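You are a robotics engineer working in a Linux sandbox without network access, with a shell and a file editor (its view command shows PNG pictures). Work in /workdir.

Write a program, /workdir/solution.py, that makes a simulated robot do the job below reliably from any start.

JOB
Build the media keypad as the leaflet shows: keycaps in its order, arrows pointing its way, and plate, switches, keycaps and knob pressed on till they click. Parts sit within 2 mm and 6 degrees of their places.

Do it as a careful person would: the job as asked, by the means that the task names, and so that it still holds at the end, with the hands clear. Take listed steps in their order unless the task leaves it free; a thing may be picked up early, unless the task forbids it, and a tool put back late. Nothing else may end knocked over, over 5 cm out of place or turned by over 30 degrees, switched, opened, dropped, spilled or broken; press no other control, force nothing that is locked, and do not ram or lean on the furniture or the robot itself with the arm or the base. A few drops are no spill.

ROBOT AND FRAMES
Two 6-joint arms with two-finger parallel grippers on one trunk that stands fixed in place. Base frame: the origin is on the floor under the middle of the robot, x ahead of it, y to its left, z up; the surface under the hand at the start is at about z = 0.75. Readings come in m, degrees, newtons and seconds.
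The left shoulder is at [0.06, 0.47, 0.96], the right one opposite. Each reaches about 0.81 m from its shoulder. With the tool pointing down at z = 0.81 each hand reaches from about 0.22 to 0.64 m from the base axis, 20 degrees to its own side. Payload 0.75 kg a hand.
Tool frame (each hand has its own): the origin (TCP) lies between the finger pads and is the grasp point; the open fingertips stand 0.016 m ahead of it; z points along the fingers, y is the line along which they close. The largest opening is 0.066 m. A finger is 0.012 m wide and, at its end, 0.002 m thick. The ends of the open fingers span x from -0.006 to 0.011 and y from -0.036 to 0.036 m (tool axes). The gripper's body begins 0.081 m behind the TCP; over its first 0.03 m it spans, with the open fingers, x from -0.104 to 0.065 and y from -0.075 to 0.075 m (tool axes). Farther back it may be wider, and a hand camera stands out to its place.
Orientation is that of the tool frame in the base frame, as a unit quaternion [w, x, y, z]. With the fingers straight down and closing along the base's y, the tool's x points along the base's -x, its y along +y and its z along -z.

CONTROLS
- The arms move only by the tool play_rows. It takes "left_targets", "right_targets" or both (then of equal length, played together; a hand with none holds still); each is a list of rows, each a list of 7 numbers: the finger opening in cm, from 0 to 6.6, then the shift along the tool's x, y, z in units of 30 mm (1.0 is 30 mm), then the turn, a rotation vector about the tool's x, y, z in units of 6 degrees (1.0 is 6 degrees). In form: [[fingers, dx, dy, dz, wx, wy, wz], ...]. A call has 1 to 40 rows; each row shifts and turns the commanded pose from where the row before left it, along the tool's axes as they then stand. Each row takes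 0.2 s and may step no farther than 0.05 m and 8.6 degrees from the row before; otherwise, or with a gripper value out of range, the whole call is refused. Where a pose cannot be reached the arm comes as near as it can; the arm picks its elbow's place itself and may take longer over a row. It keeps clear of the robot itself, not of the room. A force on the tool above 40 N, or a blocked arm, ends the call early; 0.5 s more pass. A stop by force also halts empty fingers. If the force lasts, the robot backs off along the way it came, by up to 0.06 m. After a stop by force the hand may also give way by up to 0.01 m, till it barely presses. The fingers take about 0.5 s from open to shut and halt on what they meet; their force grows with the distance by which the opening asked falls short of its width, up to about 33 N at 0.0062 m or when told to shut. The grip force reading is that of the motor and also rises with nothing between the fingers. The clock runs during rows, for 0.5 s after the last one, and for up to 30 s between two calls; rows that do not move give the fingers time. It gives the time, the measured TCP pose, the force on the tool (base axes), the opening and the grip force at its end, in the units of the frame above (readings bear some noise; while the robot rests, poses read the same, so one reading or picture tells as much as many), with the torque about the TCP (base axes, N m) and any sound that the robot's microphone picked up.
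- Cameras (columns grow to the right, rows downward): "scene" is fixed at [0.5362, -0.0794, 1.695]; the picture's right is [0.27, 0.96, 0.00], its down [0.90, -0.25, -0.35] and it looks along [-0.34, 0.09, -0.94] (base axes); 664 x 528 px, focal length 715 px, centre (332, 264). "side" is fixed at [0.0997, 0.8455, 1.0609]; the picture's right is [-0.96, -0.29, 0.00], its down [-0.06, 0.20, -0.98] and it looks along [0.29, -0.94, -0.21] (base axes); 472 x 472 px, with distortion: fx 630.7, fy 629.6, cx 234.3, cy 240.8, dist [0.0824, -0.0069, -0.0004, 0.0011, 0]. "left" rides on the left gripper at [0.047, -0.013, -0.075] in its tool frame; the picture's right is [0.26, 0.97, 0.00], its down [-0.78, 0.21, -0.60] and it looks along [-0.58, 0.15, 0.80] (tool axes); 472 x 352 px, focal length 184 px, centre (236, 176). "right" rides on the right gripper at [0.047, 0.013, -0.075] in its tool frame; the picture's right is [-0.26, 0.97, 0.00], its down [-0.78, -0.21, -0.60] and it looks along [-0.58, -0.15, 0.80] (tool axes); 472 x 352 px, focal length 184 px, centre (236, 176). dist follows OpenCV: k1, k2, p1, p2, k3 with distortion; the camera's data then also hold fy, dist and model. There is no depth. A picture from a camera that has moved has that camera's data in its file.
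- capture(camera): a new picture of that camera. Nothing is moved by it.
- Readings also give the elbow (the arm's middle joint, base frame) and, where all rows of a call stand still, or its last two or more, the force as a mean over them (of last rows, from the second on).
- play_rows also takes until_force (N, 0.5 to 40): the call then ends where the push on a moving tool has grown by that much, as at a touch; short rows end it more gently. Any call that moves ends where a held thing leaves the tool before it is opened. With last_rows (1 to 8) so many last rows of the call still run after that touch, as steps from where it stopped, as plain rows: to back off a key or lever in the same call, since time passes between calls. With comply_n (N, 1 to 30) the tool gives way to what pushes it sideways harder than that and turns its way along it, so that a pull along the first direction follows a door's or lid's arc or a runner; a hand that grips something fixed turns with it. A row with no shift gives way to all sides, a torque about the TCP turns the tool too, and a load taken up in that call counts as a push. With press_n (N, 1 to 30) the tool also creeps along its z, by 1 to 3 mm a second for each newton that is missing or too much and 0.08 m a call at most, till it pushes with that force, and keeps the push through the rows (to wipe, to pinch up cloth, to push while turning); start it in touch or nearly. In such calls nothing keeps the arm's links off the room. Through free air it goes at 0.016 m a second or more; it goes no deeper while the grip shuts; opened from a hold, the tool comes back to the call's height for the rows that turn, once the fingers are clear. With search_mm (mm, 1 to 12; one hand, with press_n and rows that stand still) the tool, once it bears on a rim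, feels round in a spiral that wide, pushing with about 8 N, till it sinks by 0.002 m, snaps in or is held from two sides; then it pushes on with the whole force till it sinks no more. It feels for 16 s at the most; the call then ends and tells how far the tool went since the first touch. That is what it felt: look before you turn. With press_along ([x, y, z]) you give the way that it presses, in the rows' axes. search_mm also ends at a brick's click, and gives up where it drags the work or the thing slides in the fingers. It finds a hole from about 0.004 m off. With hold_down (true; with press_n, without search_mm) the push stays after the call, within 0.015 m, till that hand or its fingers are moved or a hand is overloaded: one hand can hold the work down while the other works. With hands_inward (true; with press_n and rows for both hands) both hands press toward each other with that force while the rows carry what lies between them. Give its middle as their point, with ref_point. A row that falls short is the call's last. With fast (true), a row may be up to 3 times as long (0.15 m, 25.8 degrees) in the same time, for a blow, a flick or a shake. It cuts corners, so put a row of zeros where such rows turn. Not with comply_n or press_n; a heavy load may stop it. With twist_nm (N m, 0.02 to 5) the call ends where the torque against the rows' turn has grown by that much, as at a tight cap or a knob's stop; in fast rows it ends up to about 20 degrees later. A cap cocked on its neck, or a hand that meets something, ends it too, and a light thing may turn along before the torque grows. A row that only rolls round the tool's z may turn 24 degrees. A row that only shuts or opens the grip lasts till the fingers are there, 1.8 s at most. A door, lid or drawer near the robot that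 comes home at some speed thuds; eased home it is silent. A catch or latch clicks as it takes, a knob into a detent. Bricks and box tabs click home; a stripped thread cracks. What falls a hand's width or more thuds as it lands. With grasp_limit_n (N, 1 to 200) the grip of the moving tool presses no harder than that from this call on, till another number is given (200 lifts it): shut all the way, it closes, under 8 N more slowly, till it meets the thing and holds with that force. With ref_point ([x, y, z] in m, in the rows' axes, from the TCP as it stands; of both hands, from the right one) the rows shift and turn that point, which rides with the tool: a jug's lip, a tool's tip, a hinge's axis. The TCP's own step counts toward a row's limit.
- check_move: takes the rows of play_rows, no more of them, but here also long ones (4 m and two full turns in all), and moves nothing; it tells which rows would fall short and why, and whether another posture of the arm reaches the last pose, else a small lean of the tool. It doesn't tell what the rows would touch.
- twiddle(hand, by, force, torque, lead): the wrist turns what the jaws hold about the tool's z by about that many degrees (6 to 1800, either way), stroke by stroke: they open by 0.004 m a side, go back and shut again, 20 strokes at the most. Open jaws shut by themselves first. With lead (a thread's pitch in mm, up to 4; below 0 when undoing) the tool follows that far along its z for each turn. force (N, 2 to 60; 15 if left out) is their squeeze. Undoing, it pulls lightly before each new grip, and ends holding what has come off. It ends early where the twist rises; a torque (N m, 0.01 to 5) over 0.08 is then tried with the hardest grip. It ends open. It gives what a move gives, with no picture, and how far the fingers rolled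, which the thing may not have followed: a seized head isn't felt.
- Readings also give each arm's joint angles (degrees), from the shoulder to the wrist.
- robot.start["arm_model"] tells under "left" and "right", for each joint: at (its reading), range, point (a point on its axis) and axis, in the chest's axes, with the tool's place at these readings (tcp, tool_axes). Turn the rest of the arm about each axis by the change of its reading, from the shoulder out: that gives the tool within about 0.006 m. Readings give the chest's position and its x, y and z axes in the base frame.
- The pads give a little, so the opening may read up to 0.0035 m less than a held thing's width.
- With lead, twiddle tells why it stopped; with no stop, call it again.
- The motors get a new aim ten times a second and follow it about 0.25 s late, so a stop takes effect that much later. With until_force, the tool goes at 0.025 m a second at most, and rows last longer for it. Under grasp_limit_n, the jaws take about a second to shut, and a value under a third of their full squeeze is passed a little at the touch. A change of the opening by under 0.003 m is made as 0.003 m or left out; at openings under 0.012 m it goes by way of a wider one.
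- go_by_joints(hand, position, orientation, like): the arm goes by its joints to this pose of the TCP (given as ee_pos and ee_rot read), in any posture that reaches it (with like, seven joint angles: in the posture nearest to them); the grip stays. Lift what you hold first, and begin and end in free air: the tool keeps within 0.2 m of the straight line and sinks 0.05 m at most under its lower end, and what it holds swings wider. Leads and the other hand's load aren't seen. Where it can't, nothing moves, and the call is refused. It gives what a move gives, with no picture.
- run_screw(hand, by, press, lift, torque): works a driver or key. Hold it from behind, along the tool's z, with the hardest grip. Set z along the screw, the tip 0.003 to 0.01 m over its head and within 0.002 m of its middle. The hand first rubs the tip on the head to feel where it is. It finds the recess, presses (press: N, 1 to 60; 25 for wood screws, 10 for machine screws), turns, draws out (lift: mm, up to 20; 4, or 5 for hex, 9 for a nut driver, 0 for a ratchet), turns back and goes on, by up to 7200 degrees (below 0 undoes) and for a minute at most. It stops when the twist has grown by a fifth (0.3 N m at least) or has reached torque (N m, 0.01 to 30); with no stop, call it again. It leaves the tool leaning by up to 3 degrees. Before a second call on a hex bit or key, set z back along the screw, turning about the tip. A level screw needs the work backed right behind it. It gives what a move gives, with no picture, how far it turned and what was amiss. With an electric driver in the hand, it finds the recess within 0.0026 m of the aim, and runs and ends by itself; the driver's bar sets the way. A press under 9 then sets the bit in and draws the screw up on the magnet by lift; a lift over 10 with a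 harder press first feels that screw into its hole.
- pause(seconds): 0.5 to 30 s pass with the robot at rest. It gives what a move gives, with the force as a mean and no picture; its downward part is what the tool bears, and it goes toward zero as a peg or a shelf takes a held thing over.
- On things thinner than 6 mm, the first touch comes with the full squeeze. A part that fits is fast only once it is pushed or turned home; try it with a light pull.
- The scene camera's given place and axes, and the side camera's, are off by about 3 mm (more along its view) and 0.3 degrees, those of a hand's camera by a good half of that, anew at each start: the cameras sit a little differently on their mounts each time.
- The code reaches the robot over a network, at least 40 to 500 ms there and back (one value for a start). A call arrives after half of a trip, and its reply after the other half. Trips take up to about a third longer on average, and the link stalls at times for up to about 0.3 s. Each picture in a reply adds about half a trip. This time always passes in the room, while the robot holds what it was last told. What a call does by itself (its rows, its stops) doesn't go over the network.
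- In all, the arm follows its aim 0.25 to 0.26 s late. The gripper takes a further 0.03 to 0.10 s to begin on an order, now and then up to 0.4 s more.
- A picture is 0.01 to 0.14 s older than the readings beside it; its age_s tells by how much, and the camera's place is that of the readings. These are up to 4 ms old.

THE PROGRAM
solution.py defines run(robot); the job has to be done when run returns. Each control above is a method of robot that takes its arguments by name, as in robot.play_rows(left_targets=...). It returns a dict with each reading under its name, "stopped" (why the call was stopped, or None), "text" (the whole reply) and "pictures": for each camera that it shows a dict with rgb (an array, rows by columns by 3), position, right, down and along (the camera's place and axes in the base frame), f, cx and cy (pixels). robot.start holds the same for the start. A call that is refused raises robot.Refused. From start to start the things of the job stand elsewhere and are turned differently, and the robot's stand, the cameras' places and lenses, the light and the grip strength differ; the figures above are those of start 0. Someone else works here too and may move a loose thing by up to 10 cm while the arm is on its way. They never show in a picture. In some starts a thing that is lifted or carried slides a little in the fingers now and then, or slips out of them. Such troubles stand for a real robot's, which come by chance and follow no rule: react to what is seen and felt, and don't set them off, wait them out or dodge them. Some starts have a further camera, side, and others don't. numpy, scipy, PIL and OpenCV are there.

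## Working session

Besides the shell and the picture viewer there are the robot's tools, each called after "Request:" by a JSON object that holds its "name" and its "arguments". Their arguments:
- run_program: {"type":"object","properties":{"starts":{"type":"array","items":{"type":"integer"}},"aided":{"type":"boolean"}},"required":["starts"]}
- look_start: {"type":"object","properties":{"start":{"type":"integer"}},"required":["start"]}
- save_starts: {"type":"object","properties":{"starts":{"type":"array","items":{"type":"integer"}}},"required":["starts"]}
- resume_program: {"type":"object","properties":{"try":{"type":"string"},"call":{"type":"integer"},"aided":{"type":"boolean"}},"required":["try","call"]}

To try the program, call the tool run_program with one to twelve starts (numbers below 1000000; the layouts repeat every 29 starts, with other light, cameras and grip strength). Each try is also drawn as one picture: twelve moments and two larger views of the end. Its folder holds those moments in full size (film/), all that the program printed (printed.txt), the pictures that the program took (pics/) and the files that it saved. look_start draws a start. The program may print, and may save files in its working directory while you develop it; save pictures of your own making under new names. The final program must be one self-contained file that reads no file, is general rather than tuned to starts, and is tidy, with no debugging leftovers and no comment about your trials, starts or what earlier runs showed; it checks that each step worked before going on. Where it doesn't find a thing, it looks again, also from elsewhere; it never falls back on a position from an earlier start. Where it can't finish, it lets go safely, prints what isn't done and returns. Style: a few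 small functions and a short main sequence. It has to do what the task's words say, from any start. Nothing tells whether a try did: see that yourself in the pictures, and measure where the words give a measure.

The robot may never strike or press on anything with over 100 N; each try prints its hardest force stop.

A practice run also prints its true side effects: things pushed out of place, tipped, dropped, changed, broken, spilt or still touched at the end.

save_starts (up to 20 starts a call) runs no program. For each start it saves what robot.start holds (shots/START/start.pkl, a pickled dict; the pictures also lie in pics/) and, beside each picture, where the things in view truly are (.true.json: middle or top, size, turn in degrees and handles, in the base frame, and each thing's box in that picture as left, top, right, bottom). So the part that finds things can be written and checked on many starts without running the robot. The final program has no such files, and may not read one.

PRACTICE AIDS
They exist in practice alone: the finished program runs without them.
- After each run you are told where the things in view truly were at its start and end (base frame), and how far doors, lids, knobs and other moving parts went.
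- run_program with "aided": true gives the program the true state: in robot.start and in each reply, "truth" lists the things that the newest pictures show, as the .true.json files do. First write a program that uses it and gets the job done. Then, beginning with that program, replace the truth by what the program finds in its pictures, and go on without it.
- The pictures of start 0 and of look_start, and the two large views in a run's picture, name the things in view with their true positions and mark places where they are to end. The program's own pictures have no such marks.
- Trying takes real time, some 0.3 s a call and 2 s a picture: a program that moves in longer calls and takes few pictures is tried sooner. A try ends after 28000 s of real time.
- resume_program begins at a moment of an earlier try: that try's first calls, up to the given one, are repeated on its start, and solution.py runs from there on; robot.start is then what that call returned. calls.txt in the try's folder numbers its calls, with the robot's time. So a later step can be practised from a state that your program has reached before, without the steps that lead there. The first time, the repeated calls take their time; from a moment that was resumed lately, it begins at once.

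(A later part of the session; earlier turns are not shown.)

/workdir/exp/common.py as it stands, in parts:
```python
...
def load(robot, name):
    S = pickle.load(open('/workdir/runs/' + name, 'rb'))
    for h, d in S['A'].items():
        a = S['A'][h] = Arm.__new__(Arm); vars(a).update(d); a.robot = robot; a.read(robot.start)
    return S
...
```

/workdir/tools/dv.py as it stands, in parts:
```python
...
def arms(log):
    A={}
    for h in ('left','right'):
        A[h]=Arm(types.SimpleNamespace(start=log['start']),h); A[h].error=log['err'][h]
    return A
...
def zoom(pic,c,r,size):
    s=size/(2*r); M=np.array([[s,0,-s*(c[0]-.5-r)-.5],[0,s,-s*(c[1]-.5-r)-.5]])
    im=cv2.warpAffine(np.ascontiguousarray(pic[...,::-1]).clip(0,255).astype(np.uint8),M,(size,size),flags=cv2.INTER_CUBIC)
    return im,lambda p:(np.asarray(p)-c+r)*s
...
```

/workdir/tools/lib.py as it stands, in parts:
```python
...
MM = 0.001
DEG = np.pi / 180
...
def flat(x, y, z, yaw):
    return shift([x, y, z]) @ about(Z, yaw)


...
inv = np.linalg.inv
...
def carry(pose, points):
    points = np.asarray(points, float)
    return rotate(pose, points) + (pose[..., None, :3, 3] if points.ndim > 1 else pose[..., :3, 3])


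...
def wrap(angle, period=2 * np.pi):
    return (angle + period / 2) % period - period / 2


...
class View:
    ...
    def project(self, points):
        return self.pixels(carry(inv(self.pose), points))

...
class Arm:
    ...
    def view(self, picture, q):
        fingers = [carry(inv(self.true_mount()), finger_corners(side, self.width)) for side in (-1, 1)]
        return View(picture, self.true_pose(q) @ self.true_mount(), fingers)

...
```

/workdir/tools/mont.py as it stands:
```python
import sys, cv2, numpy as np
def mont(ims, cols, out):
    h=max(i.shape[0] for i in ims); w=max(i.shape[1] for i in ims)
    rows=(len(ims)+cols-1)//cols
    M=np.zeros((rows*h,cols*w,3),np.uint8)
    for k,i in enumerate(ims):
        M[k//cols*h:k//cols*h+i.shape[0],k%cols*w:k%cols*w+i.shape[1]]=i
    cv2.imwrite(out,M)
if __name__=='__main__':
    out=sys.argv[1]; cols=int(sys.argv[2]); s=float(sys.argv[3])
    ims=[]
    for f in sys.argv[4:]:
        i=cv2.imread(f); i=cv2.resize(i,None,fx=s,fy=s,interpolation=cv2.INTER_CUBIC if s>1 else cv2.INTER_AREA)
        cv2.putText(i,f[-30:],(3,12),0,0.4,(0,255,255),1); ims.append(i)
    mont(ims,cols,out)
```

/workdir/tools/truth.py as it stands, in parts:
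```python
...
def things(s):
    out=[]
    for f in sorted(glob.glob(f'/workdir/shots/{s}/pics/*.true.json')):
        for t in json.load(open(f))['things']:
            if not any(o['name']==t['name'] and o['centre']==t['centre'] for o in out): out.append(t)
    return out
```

```bash
cd /workdir; cat src/e_bench.py src/f_cal.py exp/common.py; cat tools/build.py tools/last.sh tools/truth.py tools/cam.py tools/dv.py tools/pics.py
```

```text
# ---------------------------------------------------------------- finding the board and calibrating

def top_view(view, frame, half, pixel=1.5 * MM):
    """The plane z = 0 of `frame` as seen from above, and the frame's x, y of each of its pixels."""
    grid = np.stack(np.meshgrid(*[np.arange(-h, h, pixel) for h in half]), -1)
    pixels = view.project(carry(frame, np.dstack([grid, 0 * grid[..., 0]]).reshape(-1, 3))).reshape(grid.shape)
    return sample(view.image, pixels) * (sample(view.open, pixels)[..., None] > 0.99), grid


def find_board(view):
    """The pose of the project board: its x runs to the robot's right, its y away from the robot."""
    found = []
    for yaw in np.arange(-110, -69, 2) * DEG:
        frame = flat(0.4, 0.1, MAT_Z, yaw)
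        image, grid = top_view(view, frame, (0.65, 0.4), 3 * MM)
        mint = np.clip((image[..., 1] - image[..., 0]) / (image[..., 1] + 40), -0.2, 0.2)
        pattern = np.pad(np.pad(np.zeros((55, 182), np.float32), 6, constant_values=1), 6, constant_values=-0.9)
        _, best, _, (column, row) = cv2.minMaxLoc(cv2.filter2D(mint, -1, pattern, borderType=cv2.BORDER_CONSTANT))
        found.append((best, frame @ shift([*grid[row, column], 0])))
    guess = max(found, key=lambda item: item[0])[1]
    place = lambda x: [inv(view.pose) @ guess @ flat(x[0], x[1], 0, x[2])]
    x, _ = align([(view, MAT_EDGES)], place, [0.01, 0.01, 2 * DEG], (6, 4, 2))
    x, quality = align([(view, MAT_EDGES), (view, RACK_EDGES)], lambda x: place(x) * 2, [0.01, 0.01, 2 * DEG], (2, 1.5), x)
    return guess @ flat(x[0], x[1], 0, x[2]), quality


def fit_errors(arm, shots, board, marks):
    """Finds the arm's errors from hand-camera pictures of its fingertips, the board and `marks` (edges, rough pose)."""
    views, joints = [arm.view(*shot) for shot in shots], np.array([q for _, q in shots])
    fingers = View(dict(shots[0][0], rgb=np.percentile([picture["rgb"] for picture, _ in shots], 80, axis=0)))
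    marks = [(MAT_EDGES, board), (RACK_EDGES, board)] + marks
    spread = np.r_[ERROR_SPREAD, [0] * 6, [3 * MM, 3 * MM, DEG] * (len(marks) - 2)]
    sights = [(fingers, FINGER_EDGES)] + [(view, edges) for edges, _ in marks for view in views]

    def place(x):
        cameras = inv(arm.true_pose(joints, x[:15]) @ arm.true_mount(x[:15]))
        poses = [pose @ flat(dx, dy, 0, yaw) for (_, pose), (dx, dy, yaw) in zip(marks, x[15:].reshape(-1, 3))]
        return np.concatenate([[inv(arm.true_mount(x[:15]))]] + [cameras @ pose for pose in poses])

    x = np.zeros(len(spread))
    for count, reaches in ((1, (12, 9, 6, 4, 2)), (1 + len(views), (35, 30, 25, 18, 12, 8, 5)),
                           (len(sights), (10, 7, 5, 4, 3, 2, 2, 1.5))):
        x, quality = align(sights[:count], place, spread + 1e-9, reaches, x)
    return x[:15], quality


def parking(arm):
    return pointing_down([0.24, np.sign(arm.shoulder[1]) * 0.47, 1.0], 0)


def calibrate(arm, board, marks):
    """Looks at the board from several sides and learns how the arm's readings are off."""
    side, shots = np.sign(arm.shoulder[1]), []
    stops = [(200, -70, 150, 0, 0), (180, -30, 110, -60, 20), (180, -30, 100, 60, -10), (70, -60, 120, 50, 15),
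             (70, -40, 100, -50, -10), (0, -70, 150, 0, 25), (0, -20, 100, 70, 0), (-80, -50, 110, -30, 10),
             (130, -50, 90, -85, 0), (130, -40, 130, 20, -15)]
    for along, across, height, yaw, lean in stops:
        point = carry(board, np.array([-side * (along + 40 * (side < 0)), across, height]) * MM)
        out = (point - arm.shoulder) * [1, 1, 0]
        point -= unit(out) * max(0, np.linalg.norm(out) - 0.53)
        point[0] = np.clip(point[0], 0.26, 1)
        goal = pointing_down(point, np.arctan2(out[1], out[0]) + yaw * DEG, -lean * DEG)
        if arm.reaches(goal):
            arm.swing(arm.joints_for(goal))
            shots.append(arm.snap())
    arm.error, quality = fit_errors(arm, shots, board, marks)
    return quality, shots


import pickle, sys, time
np.set_printoptions(precision=2, suppress=True, linewidth=170)
OUT = open('out.txt', 'w', buffering=1)
def say(*a): print(*a, file=OUT)
def truth_pose(t, z=None):
    return flat(*t['centre'][:2], t['foot_top_z'][0] if z is None else z, t['yaw'] * DEG)
def named(things, name): return [t for t in things if name in t['name']]
PICS = []
def look(a, tag=''):
    shot = a.snap(); v = a.view(*shot); PICS.append((tag, shot[0], v.pose, a.pose, a.width)); return v
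def fmt(T): return np.r_[T[:3, 3] / MM, rotation_vector(T) / DEG]
def rep(a, tag):
    say(tag, 't%.0f' % a.reply['time'], 'pos', a.pose[:3, 3] / MM, 'F', a.force, 'w', a.width, a.reply[a.side + '_grasp_force'], a.reply['stopped'], [l for l in a.reply['text'].split('\n') if 'ound' in l or 'click' in l or 'earch' in l])
def lifted(T, h): return shift([0, 0, h * MM]) @ T
def travel(a, goal, z=0.87):
    if a.pose[2, 3] < z - 0.02: a.slide(moved_to(a.pose, [*a.pose[:2, 3], z]), 25 * MM)
    a.swing(a.joints_for(moved_to(goal, [*goal[:2, 3], z])))
    a.slide(goal)
def setup(robot, sides=('left',)):
    A = dict(left=Arm(robot, 'left'), right=Arm(robot, 'right')); things = robot.start['truth']
    for a in A.values(): a.swing(a.joints_for(parking(a)))
    scene = robot.capture(camera='scene')['pictures']['scene']; board, q = find_board(View(scene))
    fix = board @ inv(truth_pose(named(things, 'project')[0], MAT_Z))
    P = [fix @ truth_pose(named(things, n)[0], z) for n, z in (('case', MAT_Z), ('circuit', MAT_Z + .008), ('plate', MAT_Z + .008))]
    for h in sides:
        a = A[h]; q, _ = calibrate(a, board, list(zip((CASE_EDGES, CIRCUIT_EDGES, PLATE_EDGES), P))); say(h, q, a.error[:6] / DEG, a.error[6:9] / MM, a.error[12:] / MM)
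        if h == 'right': a.swing(a.joints_for(parking(a)))
    return dict(A=A, things=things, board=board, fix=fix, P=P)
def save(S, name):
    pickle.dump(dict(S, A={h: {k: v for k, v in vars(a).items() if k != 'robot'} for h, a in S['A'].items()}), open(name, 'wb'))
    say('saved', name, max(a.reply['time'] for a in S['A'].values()))
def load(robot, name):
    S = pickle.load(open('/workdir/runs/' + name, 'rb'))
    for h, d in S['A'].items():
        a = S['A'][h] = Arm.__new__(Arm); vars(a).update(d); a.robot = robot; a.read(robot.start)
    return S
def run(robot):
    import traceback
    try: main(robot)
    except Exception: say(traceback.format_exc())
    pickle.dump(PICS, open('pics.pkl', 'wb'))
def gripping(x, z, lean=0): return pointing_down([x * MM, 0, z * MM], 0, lean) @ shift([-3.5 * MM, 0, -TIP])
KEYS=('stops so','time','left_','right_','chest','left j','right j')
def extra(a): return [l for l in a.reply['text'].split('\n') if not l.startswith(KEYS)]
def rep(a, tag, T=None):
    say(tag, 't%.0f' % a.reply['time'], a.pose[:3, 3] / MM if T is None else fmt(T), 'F', a.force, 'w', a.width, a.reply[a.side + '_grasp_force'], extra(a))
def fetch(a, P, edges, tipz, grip=15, opening=0.030, sym=np.pi / 2):
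    out = P[:3, 3] - a.shoulder; rad = np.arctan2(out[1], out[0])
    P = flat(*P[:2, 3], MAT_Z if P[2, 3] > .756 else TABLE_Z, rad + wrap(yaw_of(P) - rad, sym)); G = gripping(0, tipz)
    a.set_grip(opening + 0.006); travel(a, lifted(P @ G, 20), 0.86); P2, q = refine([look(a, 'pre')], edges, P, (3, 3, .2, .2, .2, 3)); say('part', q, fmt(inv(P) @ P2)); P = P2
    a.set_grip(opening); a.slide(lifted(P @ G, 6)); a.settle(P @ G); a.set_grip(0, grasp_limit_n=grip); rep(a, 'grip', inv(P @ G) @ a.pose); held = inv(a.pose) @ P
    a.slide(lifted(a.pose, 30)); return inhand(a, edges, held)
def inhand(a, edges, held):
    h2, q = refine([look(a, 'held')], edges, a.pose @ held, (1.5, .7, 1, 2, 4, 2), (5, 3, 2, 1.5)); say('held %.2f' % q, fmt(inv(a.pose @ held) @ h2), a.width); return inv(a.pose) @ h2
def plate_fix(a, S):
    p, q = refine([look(a, 'plate')], PLATE_EDGES, S['plate'], (2, 2, .5, .4, .4, 1), (5, 3, 2, 1.5)); say('plate %.2f' % q, fmt(inv(S['plate']) @ p)); S['plate'] = p; return p
def resetlead(a): a.lead = np.array([[-0.35, -1.8, -1.0, -0.1, -0.15, -0.25], [0.4, -0.4, 0, 0.1, 0.1, 0.2]]) * DEG
def presstest(a, seat, top, forces=(6, 12, 18, 24, 30, 35, 39, 43), width=0):
    a.set_grip(width, grasp_limit_n=15); goal = seat @ gripping(0, top); a.slide(lifted(goal, 8)); a.settle(lifted(goal, 5))
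    a.slide(goal, 2 * MM, True); rest = a.joints; rep(a, 'touch', inv(seat) @ a.pose @ inv(gripping(0, 0)))
    for f in forces:
        a.push(rest, f, 3); rep(a, f, inv(seat) @ a.pose @ inv(gripping(0, 0)))
        if extra(a): break
    a.push(rest, 0); rep(a, 'off', inv(seat) @ a.pose @ inv(gripping(0, 0))); a.slide(lifted(goal, 15), touching=True); a.set_grip(0.04); look(a, 'after')
def stab(a, S, edges, held, x, seatz, rim):
    seat = lambda: S['plate'] @ shift([x * MM, 0, 0])
    for k in range(6):
        goal = seat() @ inv(held)
        a.slide(lifted(goal, rim + 6), touching=k > 0); plate_fix(a, S); goal = seat() @ inv(held)
        a.settle(lifted(goal, rim + 2.5), 0.7 * MM); rep(a, 'hover', inv(seat()) @ a.pose @ held)
        a.slide(lifted(goal, rim - 2), 1.5 * MM, True); rep(a, '   in', inv(seat()) @ a.pose @ held)
        a.slide(lifted(goal, seatz - 1), 1.5 * MM, True); rep(a, '   low', inv(seat()) @ a.pose @ held)
        if (inv(seat()) @ a.pose @ held)[2, 3] < (rim - 2.5) * MM: break
    a.set_grip(0.032); a.slide(lifted(goal, rim + 18), touching=True); look(a, 'after')
    return seat()
import sys,glob
src=''.join(open(f).read() for f in sorted(glob.glob('/workdir/src/*.py')))
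open('/workdir/tools/lib.py','w').write(src)
if len(sys.argv)>1 and sys.argv[1]!='-':
    src+='\n\n'+''.join(open(f).read()+'\n' for f in sys.argv[1:])
open('/workdir/solution.py','w').write(src)
d=$(ls -d /workdir/runs/* | tail -1); echo $d; cat $d/out.txt; tail -1 $d/calls.txt
import json,glob
def things(s):
    out=[]
    for f in sorted(glob.glob(f'/workdir/shots/{s}/pics/*.true.json')):
        for t in json.load(open(f))['things']:
            if not any(o['name']==t['name'] and o['centre']==t['centre'] for o in out): out.append(t)
    return out
import numpy as np, cv2, pickle, json
def load(s): return pickle.load(open(f'/workdir/shots/{s}/start.pkl','rb'))
def proj(p,X):
    X=np.asarray(X,float); d=X-np.array(p['position'])
    z=d@np.array(p['along']); x=d@np.array(p['right'])/z; y=d@np.array(p['down'])/z
    if 'dist' in p:
        k1,k2,p1,p2,k3=p['dist']; r2=x*x+y*y; f=1+k1*r2+k2*r2**2+k3*r2**3
        x,y=x*f+2*p1*x*y+p2*(r2+2*x*x), y*f+p1*(r2+2*y*y)+2*p2*x*y
    return np.stack([p['cx']+p['f']*x,p['cy']+p.get('fy',p['f'])*y],-1)
def rect(p,O,U,V,w,h,interp=cv2.INTER_CUBIC):
    u,v=np.meshgrid(np.arange(w),np.arange(h))
    X=np.array(O)+u[...,None]*np.array(U)+v[...,None]*np.array(V)
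    q=proj(p,X).astype(np.float32)
    return cv2.remap(np.ascontiguousarray(p['rgb'][...,::-1]),q[...,0]-.5,q[...,1]-.5,interp)
def loadpic(f):
    p=json.load(open(f.replace('.png','.json'))); p['rgb']=cv2.imread(f)[...,::-1].copy(); return p
from lib import *
import pickle,types,sys,time
from mont import mont
np.set_printoptions(precision=2,suppress=True,linewidth=170)
def arms(log):
    A={}
    for h in ('left','right'):
        A[h]=Arm(types.SimpleNamespace(start=log['start']),h); A[h].error=log['err'][h]
    return A
def bgr(v): return np.ascontiguousarray(v.image[...,::-1].clip(0,255).astype(np.uint8))
def zoom(pic,c,r,size):
    s=size/(2*r); M=np.array([[s,0,-s*(c[0]-.5-r)-.5],[0,s,-s*(c[1]-.5-r)-.5]])
    im=cv2.warpAffine(np.ascontiguousarray(pic[...,::-1]).clip(0,255).astype(np.uint8),M,(size,size),flags=cv2.INTER_CUBIC)
    return im,lambda p:(np.asarray(p)-c+r)*s
def dots(im,P,col=(255,0,255),r=1):
    for p in P: cv2.circle(im,(int(p[0]*8-4),int(p[1]*8-4)),r*8,col,-1,cv2.LINE_AA,3)
from dv import *
# run tags scale cols [crop radius]
P=pickle.load(open(f'/workdir/runs/{sys.argv[1]}/pics.pkl','rb')); tags=sys.argv[2].split(','); ims=[]
for i,(tag,pic,C,T,w) in enumerate(P):
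    if tag in tags or str(i) in tags or tags==['all']:
        im=255*(pic['rgb']/255.)**.7
        if len(sys.argv)>5:
            c=View(pic,C).project(carry(T,[[0.003,0,.012]]))[0]; r=int(sys.argv[5]); im=zoom(im,c,r,int(2*r*float(sys.argv[3])))[0]
        else: im=cv2.resize(im[...,::-1].astype(np.uint8),None,fx=float(sys.argv[3]),fy=float(sys.argv[3]),interpolation=cv2.INTER_CUBIC)
        cv2.putText(im,f'{i} {tag}',(3,14),0,.5,(0,255,255),1); ims.append(im)
mont(ims,int(sys.argv[4]),'/workdir/tmp/a.png')
```

View /workdir/tmp/a.png

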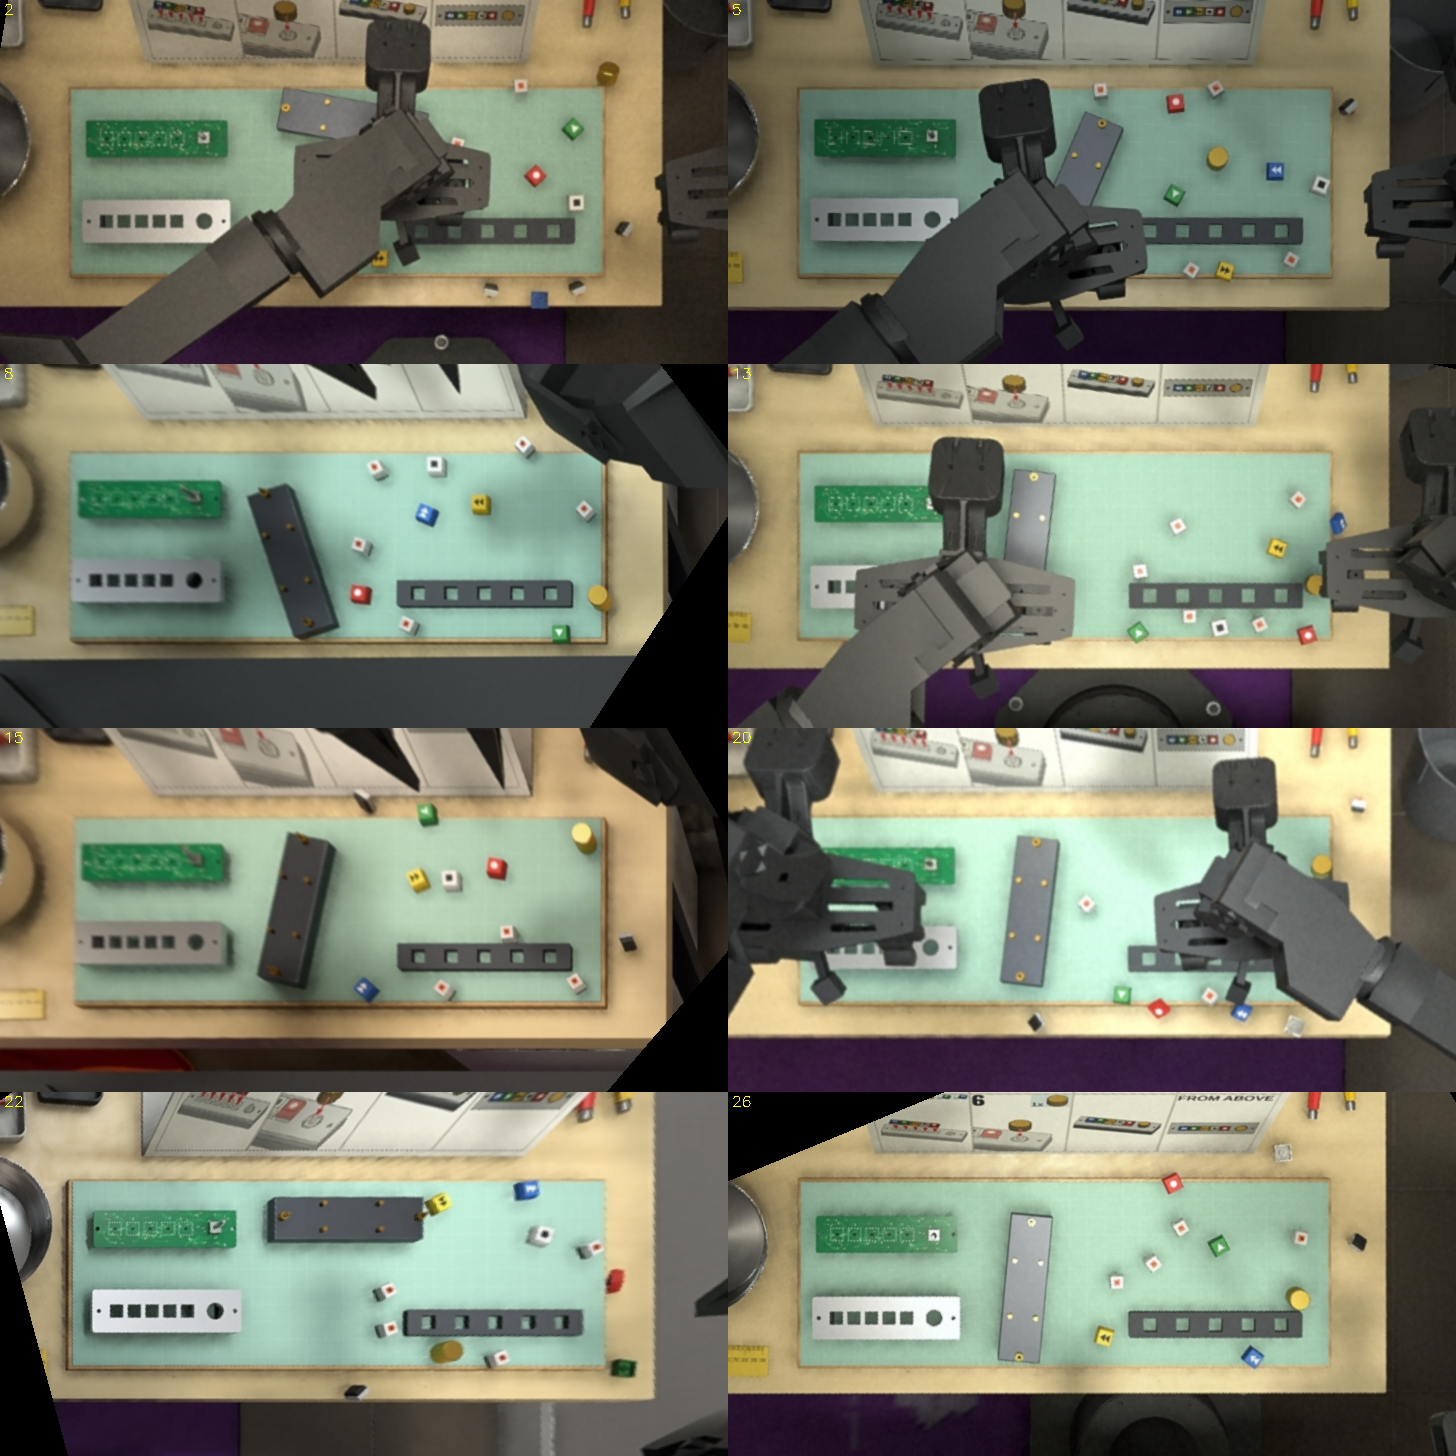

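```bash
cd /workdir; cat start0/pics/000_scene.json | head -40; python3 - <<'E'
import sys; sys.path.insert(0,'tools')
from truth import things
for t in things(0): print({k:v for k,v in t.items() if k!='box'})
E
nproc; free -g
```

```text
{"position": [0.5362, -0.0794, 1.695], "right": [0.2662, 0.9639, 0.0], "down": [0.9034, -0.2495, -0.3487], "along": [-0.3362, 0.0928, -0.9372], "f": 715.3, "cx": 332.0, "cy": 264.0, "age_s": 0.121}{'name': 'keypad case', 'centre': [0.351, 0.094, 0.774], 'size': [0.16, 0.046, 0.026], 'yaw': 3.0, 'tilt': 0, 'foot_top_z': [0.761, 0.786]}
{'name': 'keypad circuit board', 'centre': [0.385, 0.255, 0.779], 'size': [0.154, 0.04, 0.02], 'yaw': -90.0, 'tilt': 0, 'foot_top_z': [0.769, 0.789]}
{'name': 'switch plate', 'centre': [0.295, 0.255, 0.771], 'size': [0.16, 0.046, 0.005], 'yaw': -90.0, 'tilt': 0, 'foot_top_z': [0.769, 0.774]}
{'name': 'key switch', 'centre': [0.256, -0.157, 0.768], 'size': [0.016, 0.016, 0.015], 'yaw': -98.0, 'tilt': 0, 'foot_top_z': [0.761, 0.776]}
{'name': 'key switch', 'centre': [0.247, 0.016, 0.768], 'size': [0.016, 0.016, 0.015], 'yaw': 154.0, 'tilt': 0, 'foot_top_z': [0.761, 0.776]}
{'name': 'key switch', 'centre': [0.226, 0.127, 0.757], 'size': [0.016, 0.016, 0.015], 'yaw': 175.0, 'tilt': 0, 'foot_top_z': [0.75, 0.765]}
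{'name': 'key switch', 'centre': [0.223, -0.247, 0.757], 'size': [0.016, 0.016, 0.015], 'yaw': 48.0, 'tilt': 0, 'foot_top_z': [0.75, 0.765]}
{'name': 'key switch', 'centre': [0.462, -0.039, 0.757], 'size': [0.016, 0.016, 0.015], 'yaw': 90.0, 'tilt': 104, 'foot_top_z': [0.748, 0.767]}
{'name': 'keycap', 'centre': [0.415, -0.104, 0.765], 'size': [0.018, 0.018, 0.009], 'yaw': 30.0, 'tilt': 0, 'foot_top_z': [0.761, 0.77]}
{'name': 'keycap', 'centre': [0.416, -0.053, 0.765], 'size': [0.018, 0.018, 0.009], 'yaw': -170.0, 'tilt': 0, 'foot_top_z': [0.761, 0.77]}
{'name': 'keycap', 'centre': [0.349, -0.014, 0.765], 'size': [0.018, 0.018, 0.009], 'yaw': 167.0, 'tilt': 0, 'foot_top_z': [0.761, 0.77]}
{'name': 'keycap', 'centre': [0.436, 0.017, 0.765], 'size': [0.018, 0.018, 0.009], 'yaw': 20.0, 'tilt': 0, 'foot_top_z': [0.761, 0.77]}
{'name': 'keycap', 'centre': [0.229, -0.044, 0.762], 'size': [0.018, 0.018, 0.009], 'yaw': -109.0, 'tilt': 46, 'foot_top_z': [0.75, 0.773]}
{'name': 'knurled knob', 'centre': [0.309, -0.234, 0.769], 'size': [0.022, 0.022, 0.016], 'yaw': -143.0, 'tilt': 0, 'foot_top_z': [0.761, 0.777]}
{'name': 'project board', 'centre': [0.34, 0.06, 0.759], 'size': [0.59, 0.21, 0.019], 'yaw': -90.0, 'tilt': 0, 'foot_top_z': [0.75, 0.769]}
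{'name': 'leaflet', 'centre': [0.568, 0.06, 0.883], 'size': [0.42, 0.193, 0.265], 'yaw': -90.0, 'tilt': 0, 'foot_top_z': [0.75, 1.015]}
2
               total        used        free      shared  buff/cache   available
Mem:               3           0           3           0           0           3
Swap:              0           0           0
```

View /workdir/start0/pics/000_scene.png

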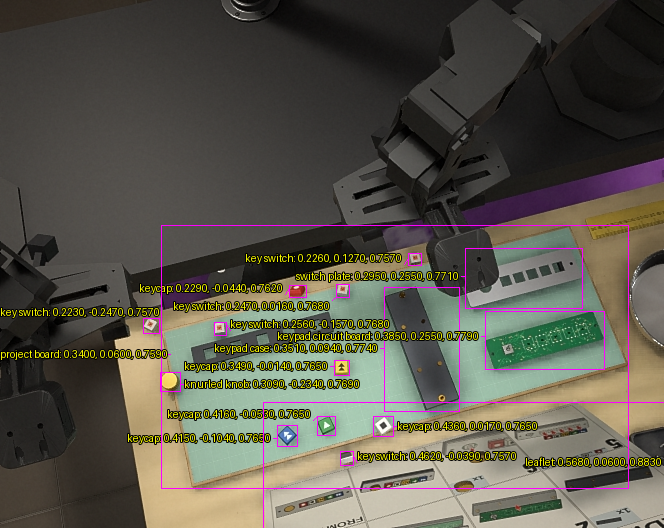

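```bash
cd /workdir/tools; cat > t_awk.py <<'E'
from lib import *
from truth import things
for s in range(29):
    T=things(s); b=[t for t in T if 'project' in t['name']][0]; B=flat(*b['centre'][:2],0,b['yaw']*DEG)
    out=[]
    for t in T:
        if t['name'] in('keycap','key switch','knurled knob') and t['tilt']>3:
            p=carry(inv(B),t['centre'])/MM; r=[np.hypot(t['centre'][0]-.06,t['centre'][1]-y) for y in(.47,-.47)]
            out.append('%s%d(%d,%d,z%d r%.2f%s)'%({'keycap':'C','key switch':'S','knurled knob':'K'}[t['name']],t['tilt'],p[0],p[1],p[2]-750,min(r),'LR'[int(np.argmin(r))]))
    c=[t for t in T if 'case' in t['name']]
    c=c[0] if c else None
    print(s,'B(%.2f,%.2f,%d)'%(*b['centre'][:2],b['yaw']),'case(%d,%d,%d)'%(*(carry(inv(B),c['centre'])/MM)[:2],wrap((c['yaw']-b['yaw'])*DEG)/DEG) if c else '',' '.join(out))
E
python3 t_awk.py
```

```text
0 B(0.34,0.06,-90) case(-33,10,93) S104(99,122,z7 r0.59R) C46(103,-111,z12 r0.46R)
1 B(0.34,0.04,-89) case(-28,-44,-58) S104(143,-126,z7 r0.40R) S146(191,-135,z7 r0.35R) S104(236,-130,z7 r0.32R)
2 B(0.39,0.16,-90) case(18,63,-9) S104(263,-118,z7 r0.42R) S104(168,-120,z7 r0.51R) S104(317,-53,z7 r0.42R) C180(222,-130,z4 r0.45R) K34(297,115,z13 r0.56R)
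3 B(0.34,0.21,-88) case(-14,3,20) S104(258,122,z7 r0.59R) S104(336,71,z7 r0.50R) S146(324,-91,z7 r0.41R)
4 B(0.39,0.07,-88) case(10,20,119) C180(320,44,z4 r0.44R) K90(314,-27,z10 r0.38R)
5 B(0.49,0.11,-90) case(11,-10,-112) S104(312,81,z7 r0.58R)
6 B(0.34,0.06,-90) case(-69,21,-95) S104(217,-127,z7 r0.35R)
7 B(0.44,0.06,-90) case(-20,-5,104) C180(159,120,z4 r0.62R) C180(325,56,z4 r0.48R)
8 B(0.33,0.16,-90) case(-40,-23,-72) Traceback (most recent call last):
  File "/workdir/tools/t_awk.py", line 4, in <module>
    T=things(s); b=[t for t in T if 'project' in t['name']][0]; B=flat(*b['centre'][:2],0,b['yaw']*DEG)
                   ~~~~~~~~~~~~~~~~~~~~~~~~~~~~~~~~~~~~~~~~^^^
IndexError: list index out of range
```

```bash
cd /workdir/tools; sed -i "s/T=things(s); b=\[t for t in T if 'project' in t\['name'\]\]\[0\]; B=flat(\*b\['centre'\]\[:2\],0,b\['yaw'\]\*DEG)/T=things(s); b=[t for t in T if 'project' in t['name']]; B=find_board(View(load(s)['pictures']['scene']))[0]@shift([0,0,-MAT_Z]) if not b else flat(*b[0]['centre'][:2],0,b[0]['yaw']*DEG); b=dict(centre=B[:3,3],yaw=yaw_of(B)\/DEG)/; s/^from truth import things/from truth import things\nfrom cam import load/" t_awk.py; python3 t_awk.py | tail -21
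```

```text
8 B(0.33,0.16,-89) case(-40,-23,-72) 
9 B(0.34,0.06,-88) case(-52,1,67) C45(298,12,z11 r0.38R)
10 B(0.34,0.21,-89) case(-14,-20,85) S147(-93,-135,z7 r0.22L) C180(262,-131,z4 r0.44R)
11 B(0.34,0.11,-89) case(0,54,0) S73(308,-60,z8 r0.35R) C180(23,121,z4 r0.55L)
12 B(0.39,0.11,-89) case(0,54,0) C180(73,121,z4 r0.63L) K90(191,-125,z10 r0.44R)
13 B(0.39,0.06,-89) case(-41,1,82) S5(135,-77,z19 r0.47R) C46(300,23,z12 r0.42R)
14 B(0.34,0.21,-89) case(-18,-73,179) S104(138,118,z7 r0.56L) S73(199,-120,z8 r0.49L) C180(323,-54,z4 r0.42R)
15 B(0.39,0.21,-89) case(-38,-8,-102) S104(29,123,z7 r0.54L) S104(320,-32,z7 r0.47R)
16 B(0.34,0.16,-89) case(-17,-64,-15) 
17 B(0.38,0.06,-89) case(-57,-5,94) C180(319,53,z4 r0.44R) K90(177,120,z10 r0.57R)
18 B(0.34,0.16,-90) case(13,-65,135) C180(321,51,z4 r0.46R)
19 B(0.39,0.15,-89) case(0,54,0) 
20 B(0.44,0.21,-89) case(-36,-5,-96) S146(-30,-123,z7 r0.34L) S73(323,115,z8 r0.61R) C37(194,-113,z11 r0.53L) C180(253,-128,z4 r0.49R) C47(103,-110,z12 r0.45L)
21 B(0.44,0.01,-89) case(-20,-48,-131) 
22 B(0.39,0.11,-89) case(0,54,0) S104(23,-131,z7 r0.43L) C180(317,-103,z4 r0.35R) C47(301,-9,z12 r0.43R)
23 B(0.34,0.07,-89) case(-24,10,117) S146(322,-61,z7 r0.31R)
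24 B(0.44,0.06,-92) case(-58,-2,103) S73(-37,-119,z8 r0.45L) C180(325,-23,z4 r0.40R) K90(263,-114,z10 r0.37R)
25 B(0.33,0.06,-89) case(-63,16,90) C180(316,102,z4 r0.43R) C180(320,-2,z4 r0.34R)
26 B(0.49,0.21,-89) case(-44,-13,-94) S146(324,32,z7 r0.58R) C180(242,132,z4 r0.71R)
27 B(0.33,0.12,-91) case(-19,4,67) S104(329,73,z7 r0.43R)
28 B(0.39,0.21,-89) case(0,54,0) C180(194,119,z4 r0.64L)
```

```bash
cd /workdir/tools; cat > t_close.py <<'E'
from dv import *
ims=[]
for s in (11,17):
    log=pickle.load(open(f'/workdir/runs/012_start{s}/log.pkl','rb')); A=arms(log)
    print(log.keys())
    key=[k for k in log if 'close' in k or 'looks' in k or 'parts' in k]
    for h,t,pose,shot in log[key[0]]:
        v=A[h].view(*shot); c=v.project(np.array([t['centre']]))[0]
        im,_=zoom(shot[0]['rgb'],c,36,144); cv2.putText(im,f"{h[0]} {t['name'][:7]} {t['tilt']}",(2,12),0,.4,(255,0,255),1); ims.append(im)
print(len(ims)); mont(ims[:80],10,'/workdir/tmp/a.png')
E
python3 t_close.py
```

```text
dict_keys(['start', 'scene', 'things', 'board', 'cal', 'err', 'close'])
dict_keys(['start', 'scene', 'things', 'board', 'cal', 'err', 'close'])
52
```

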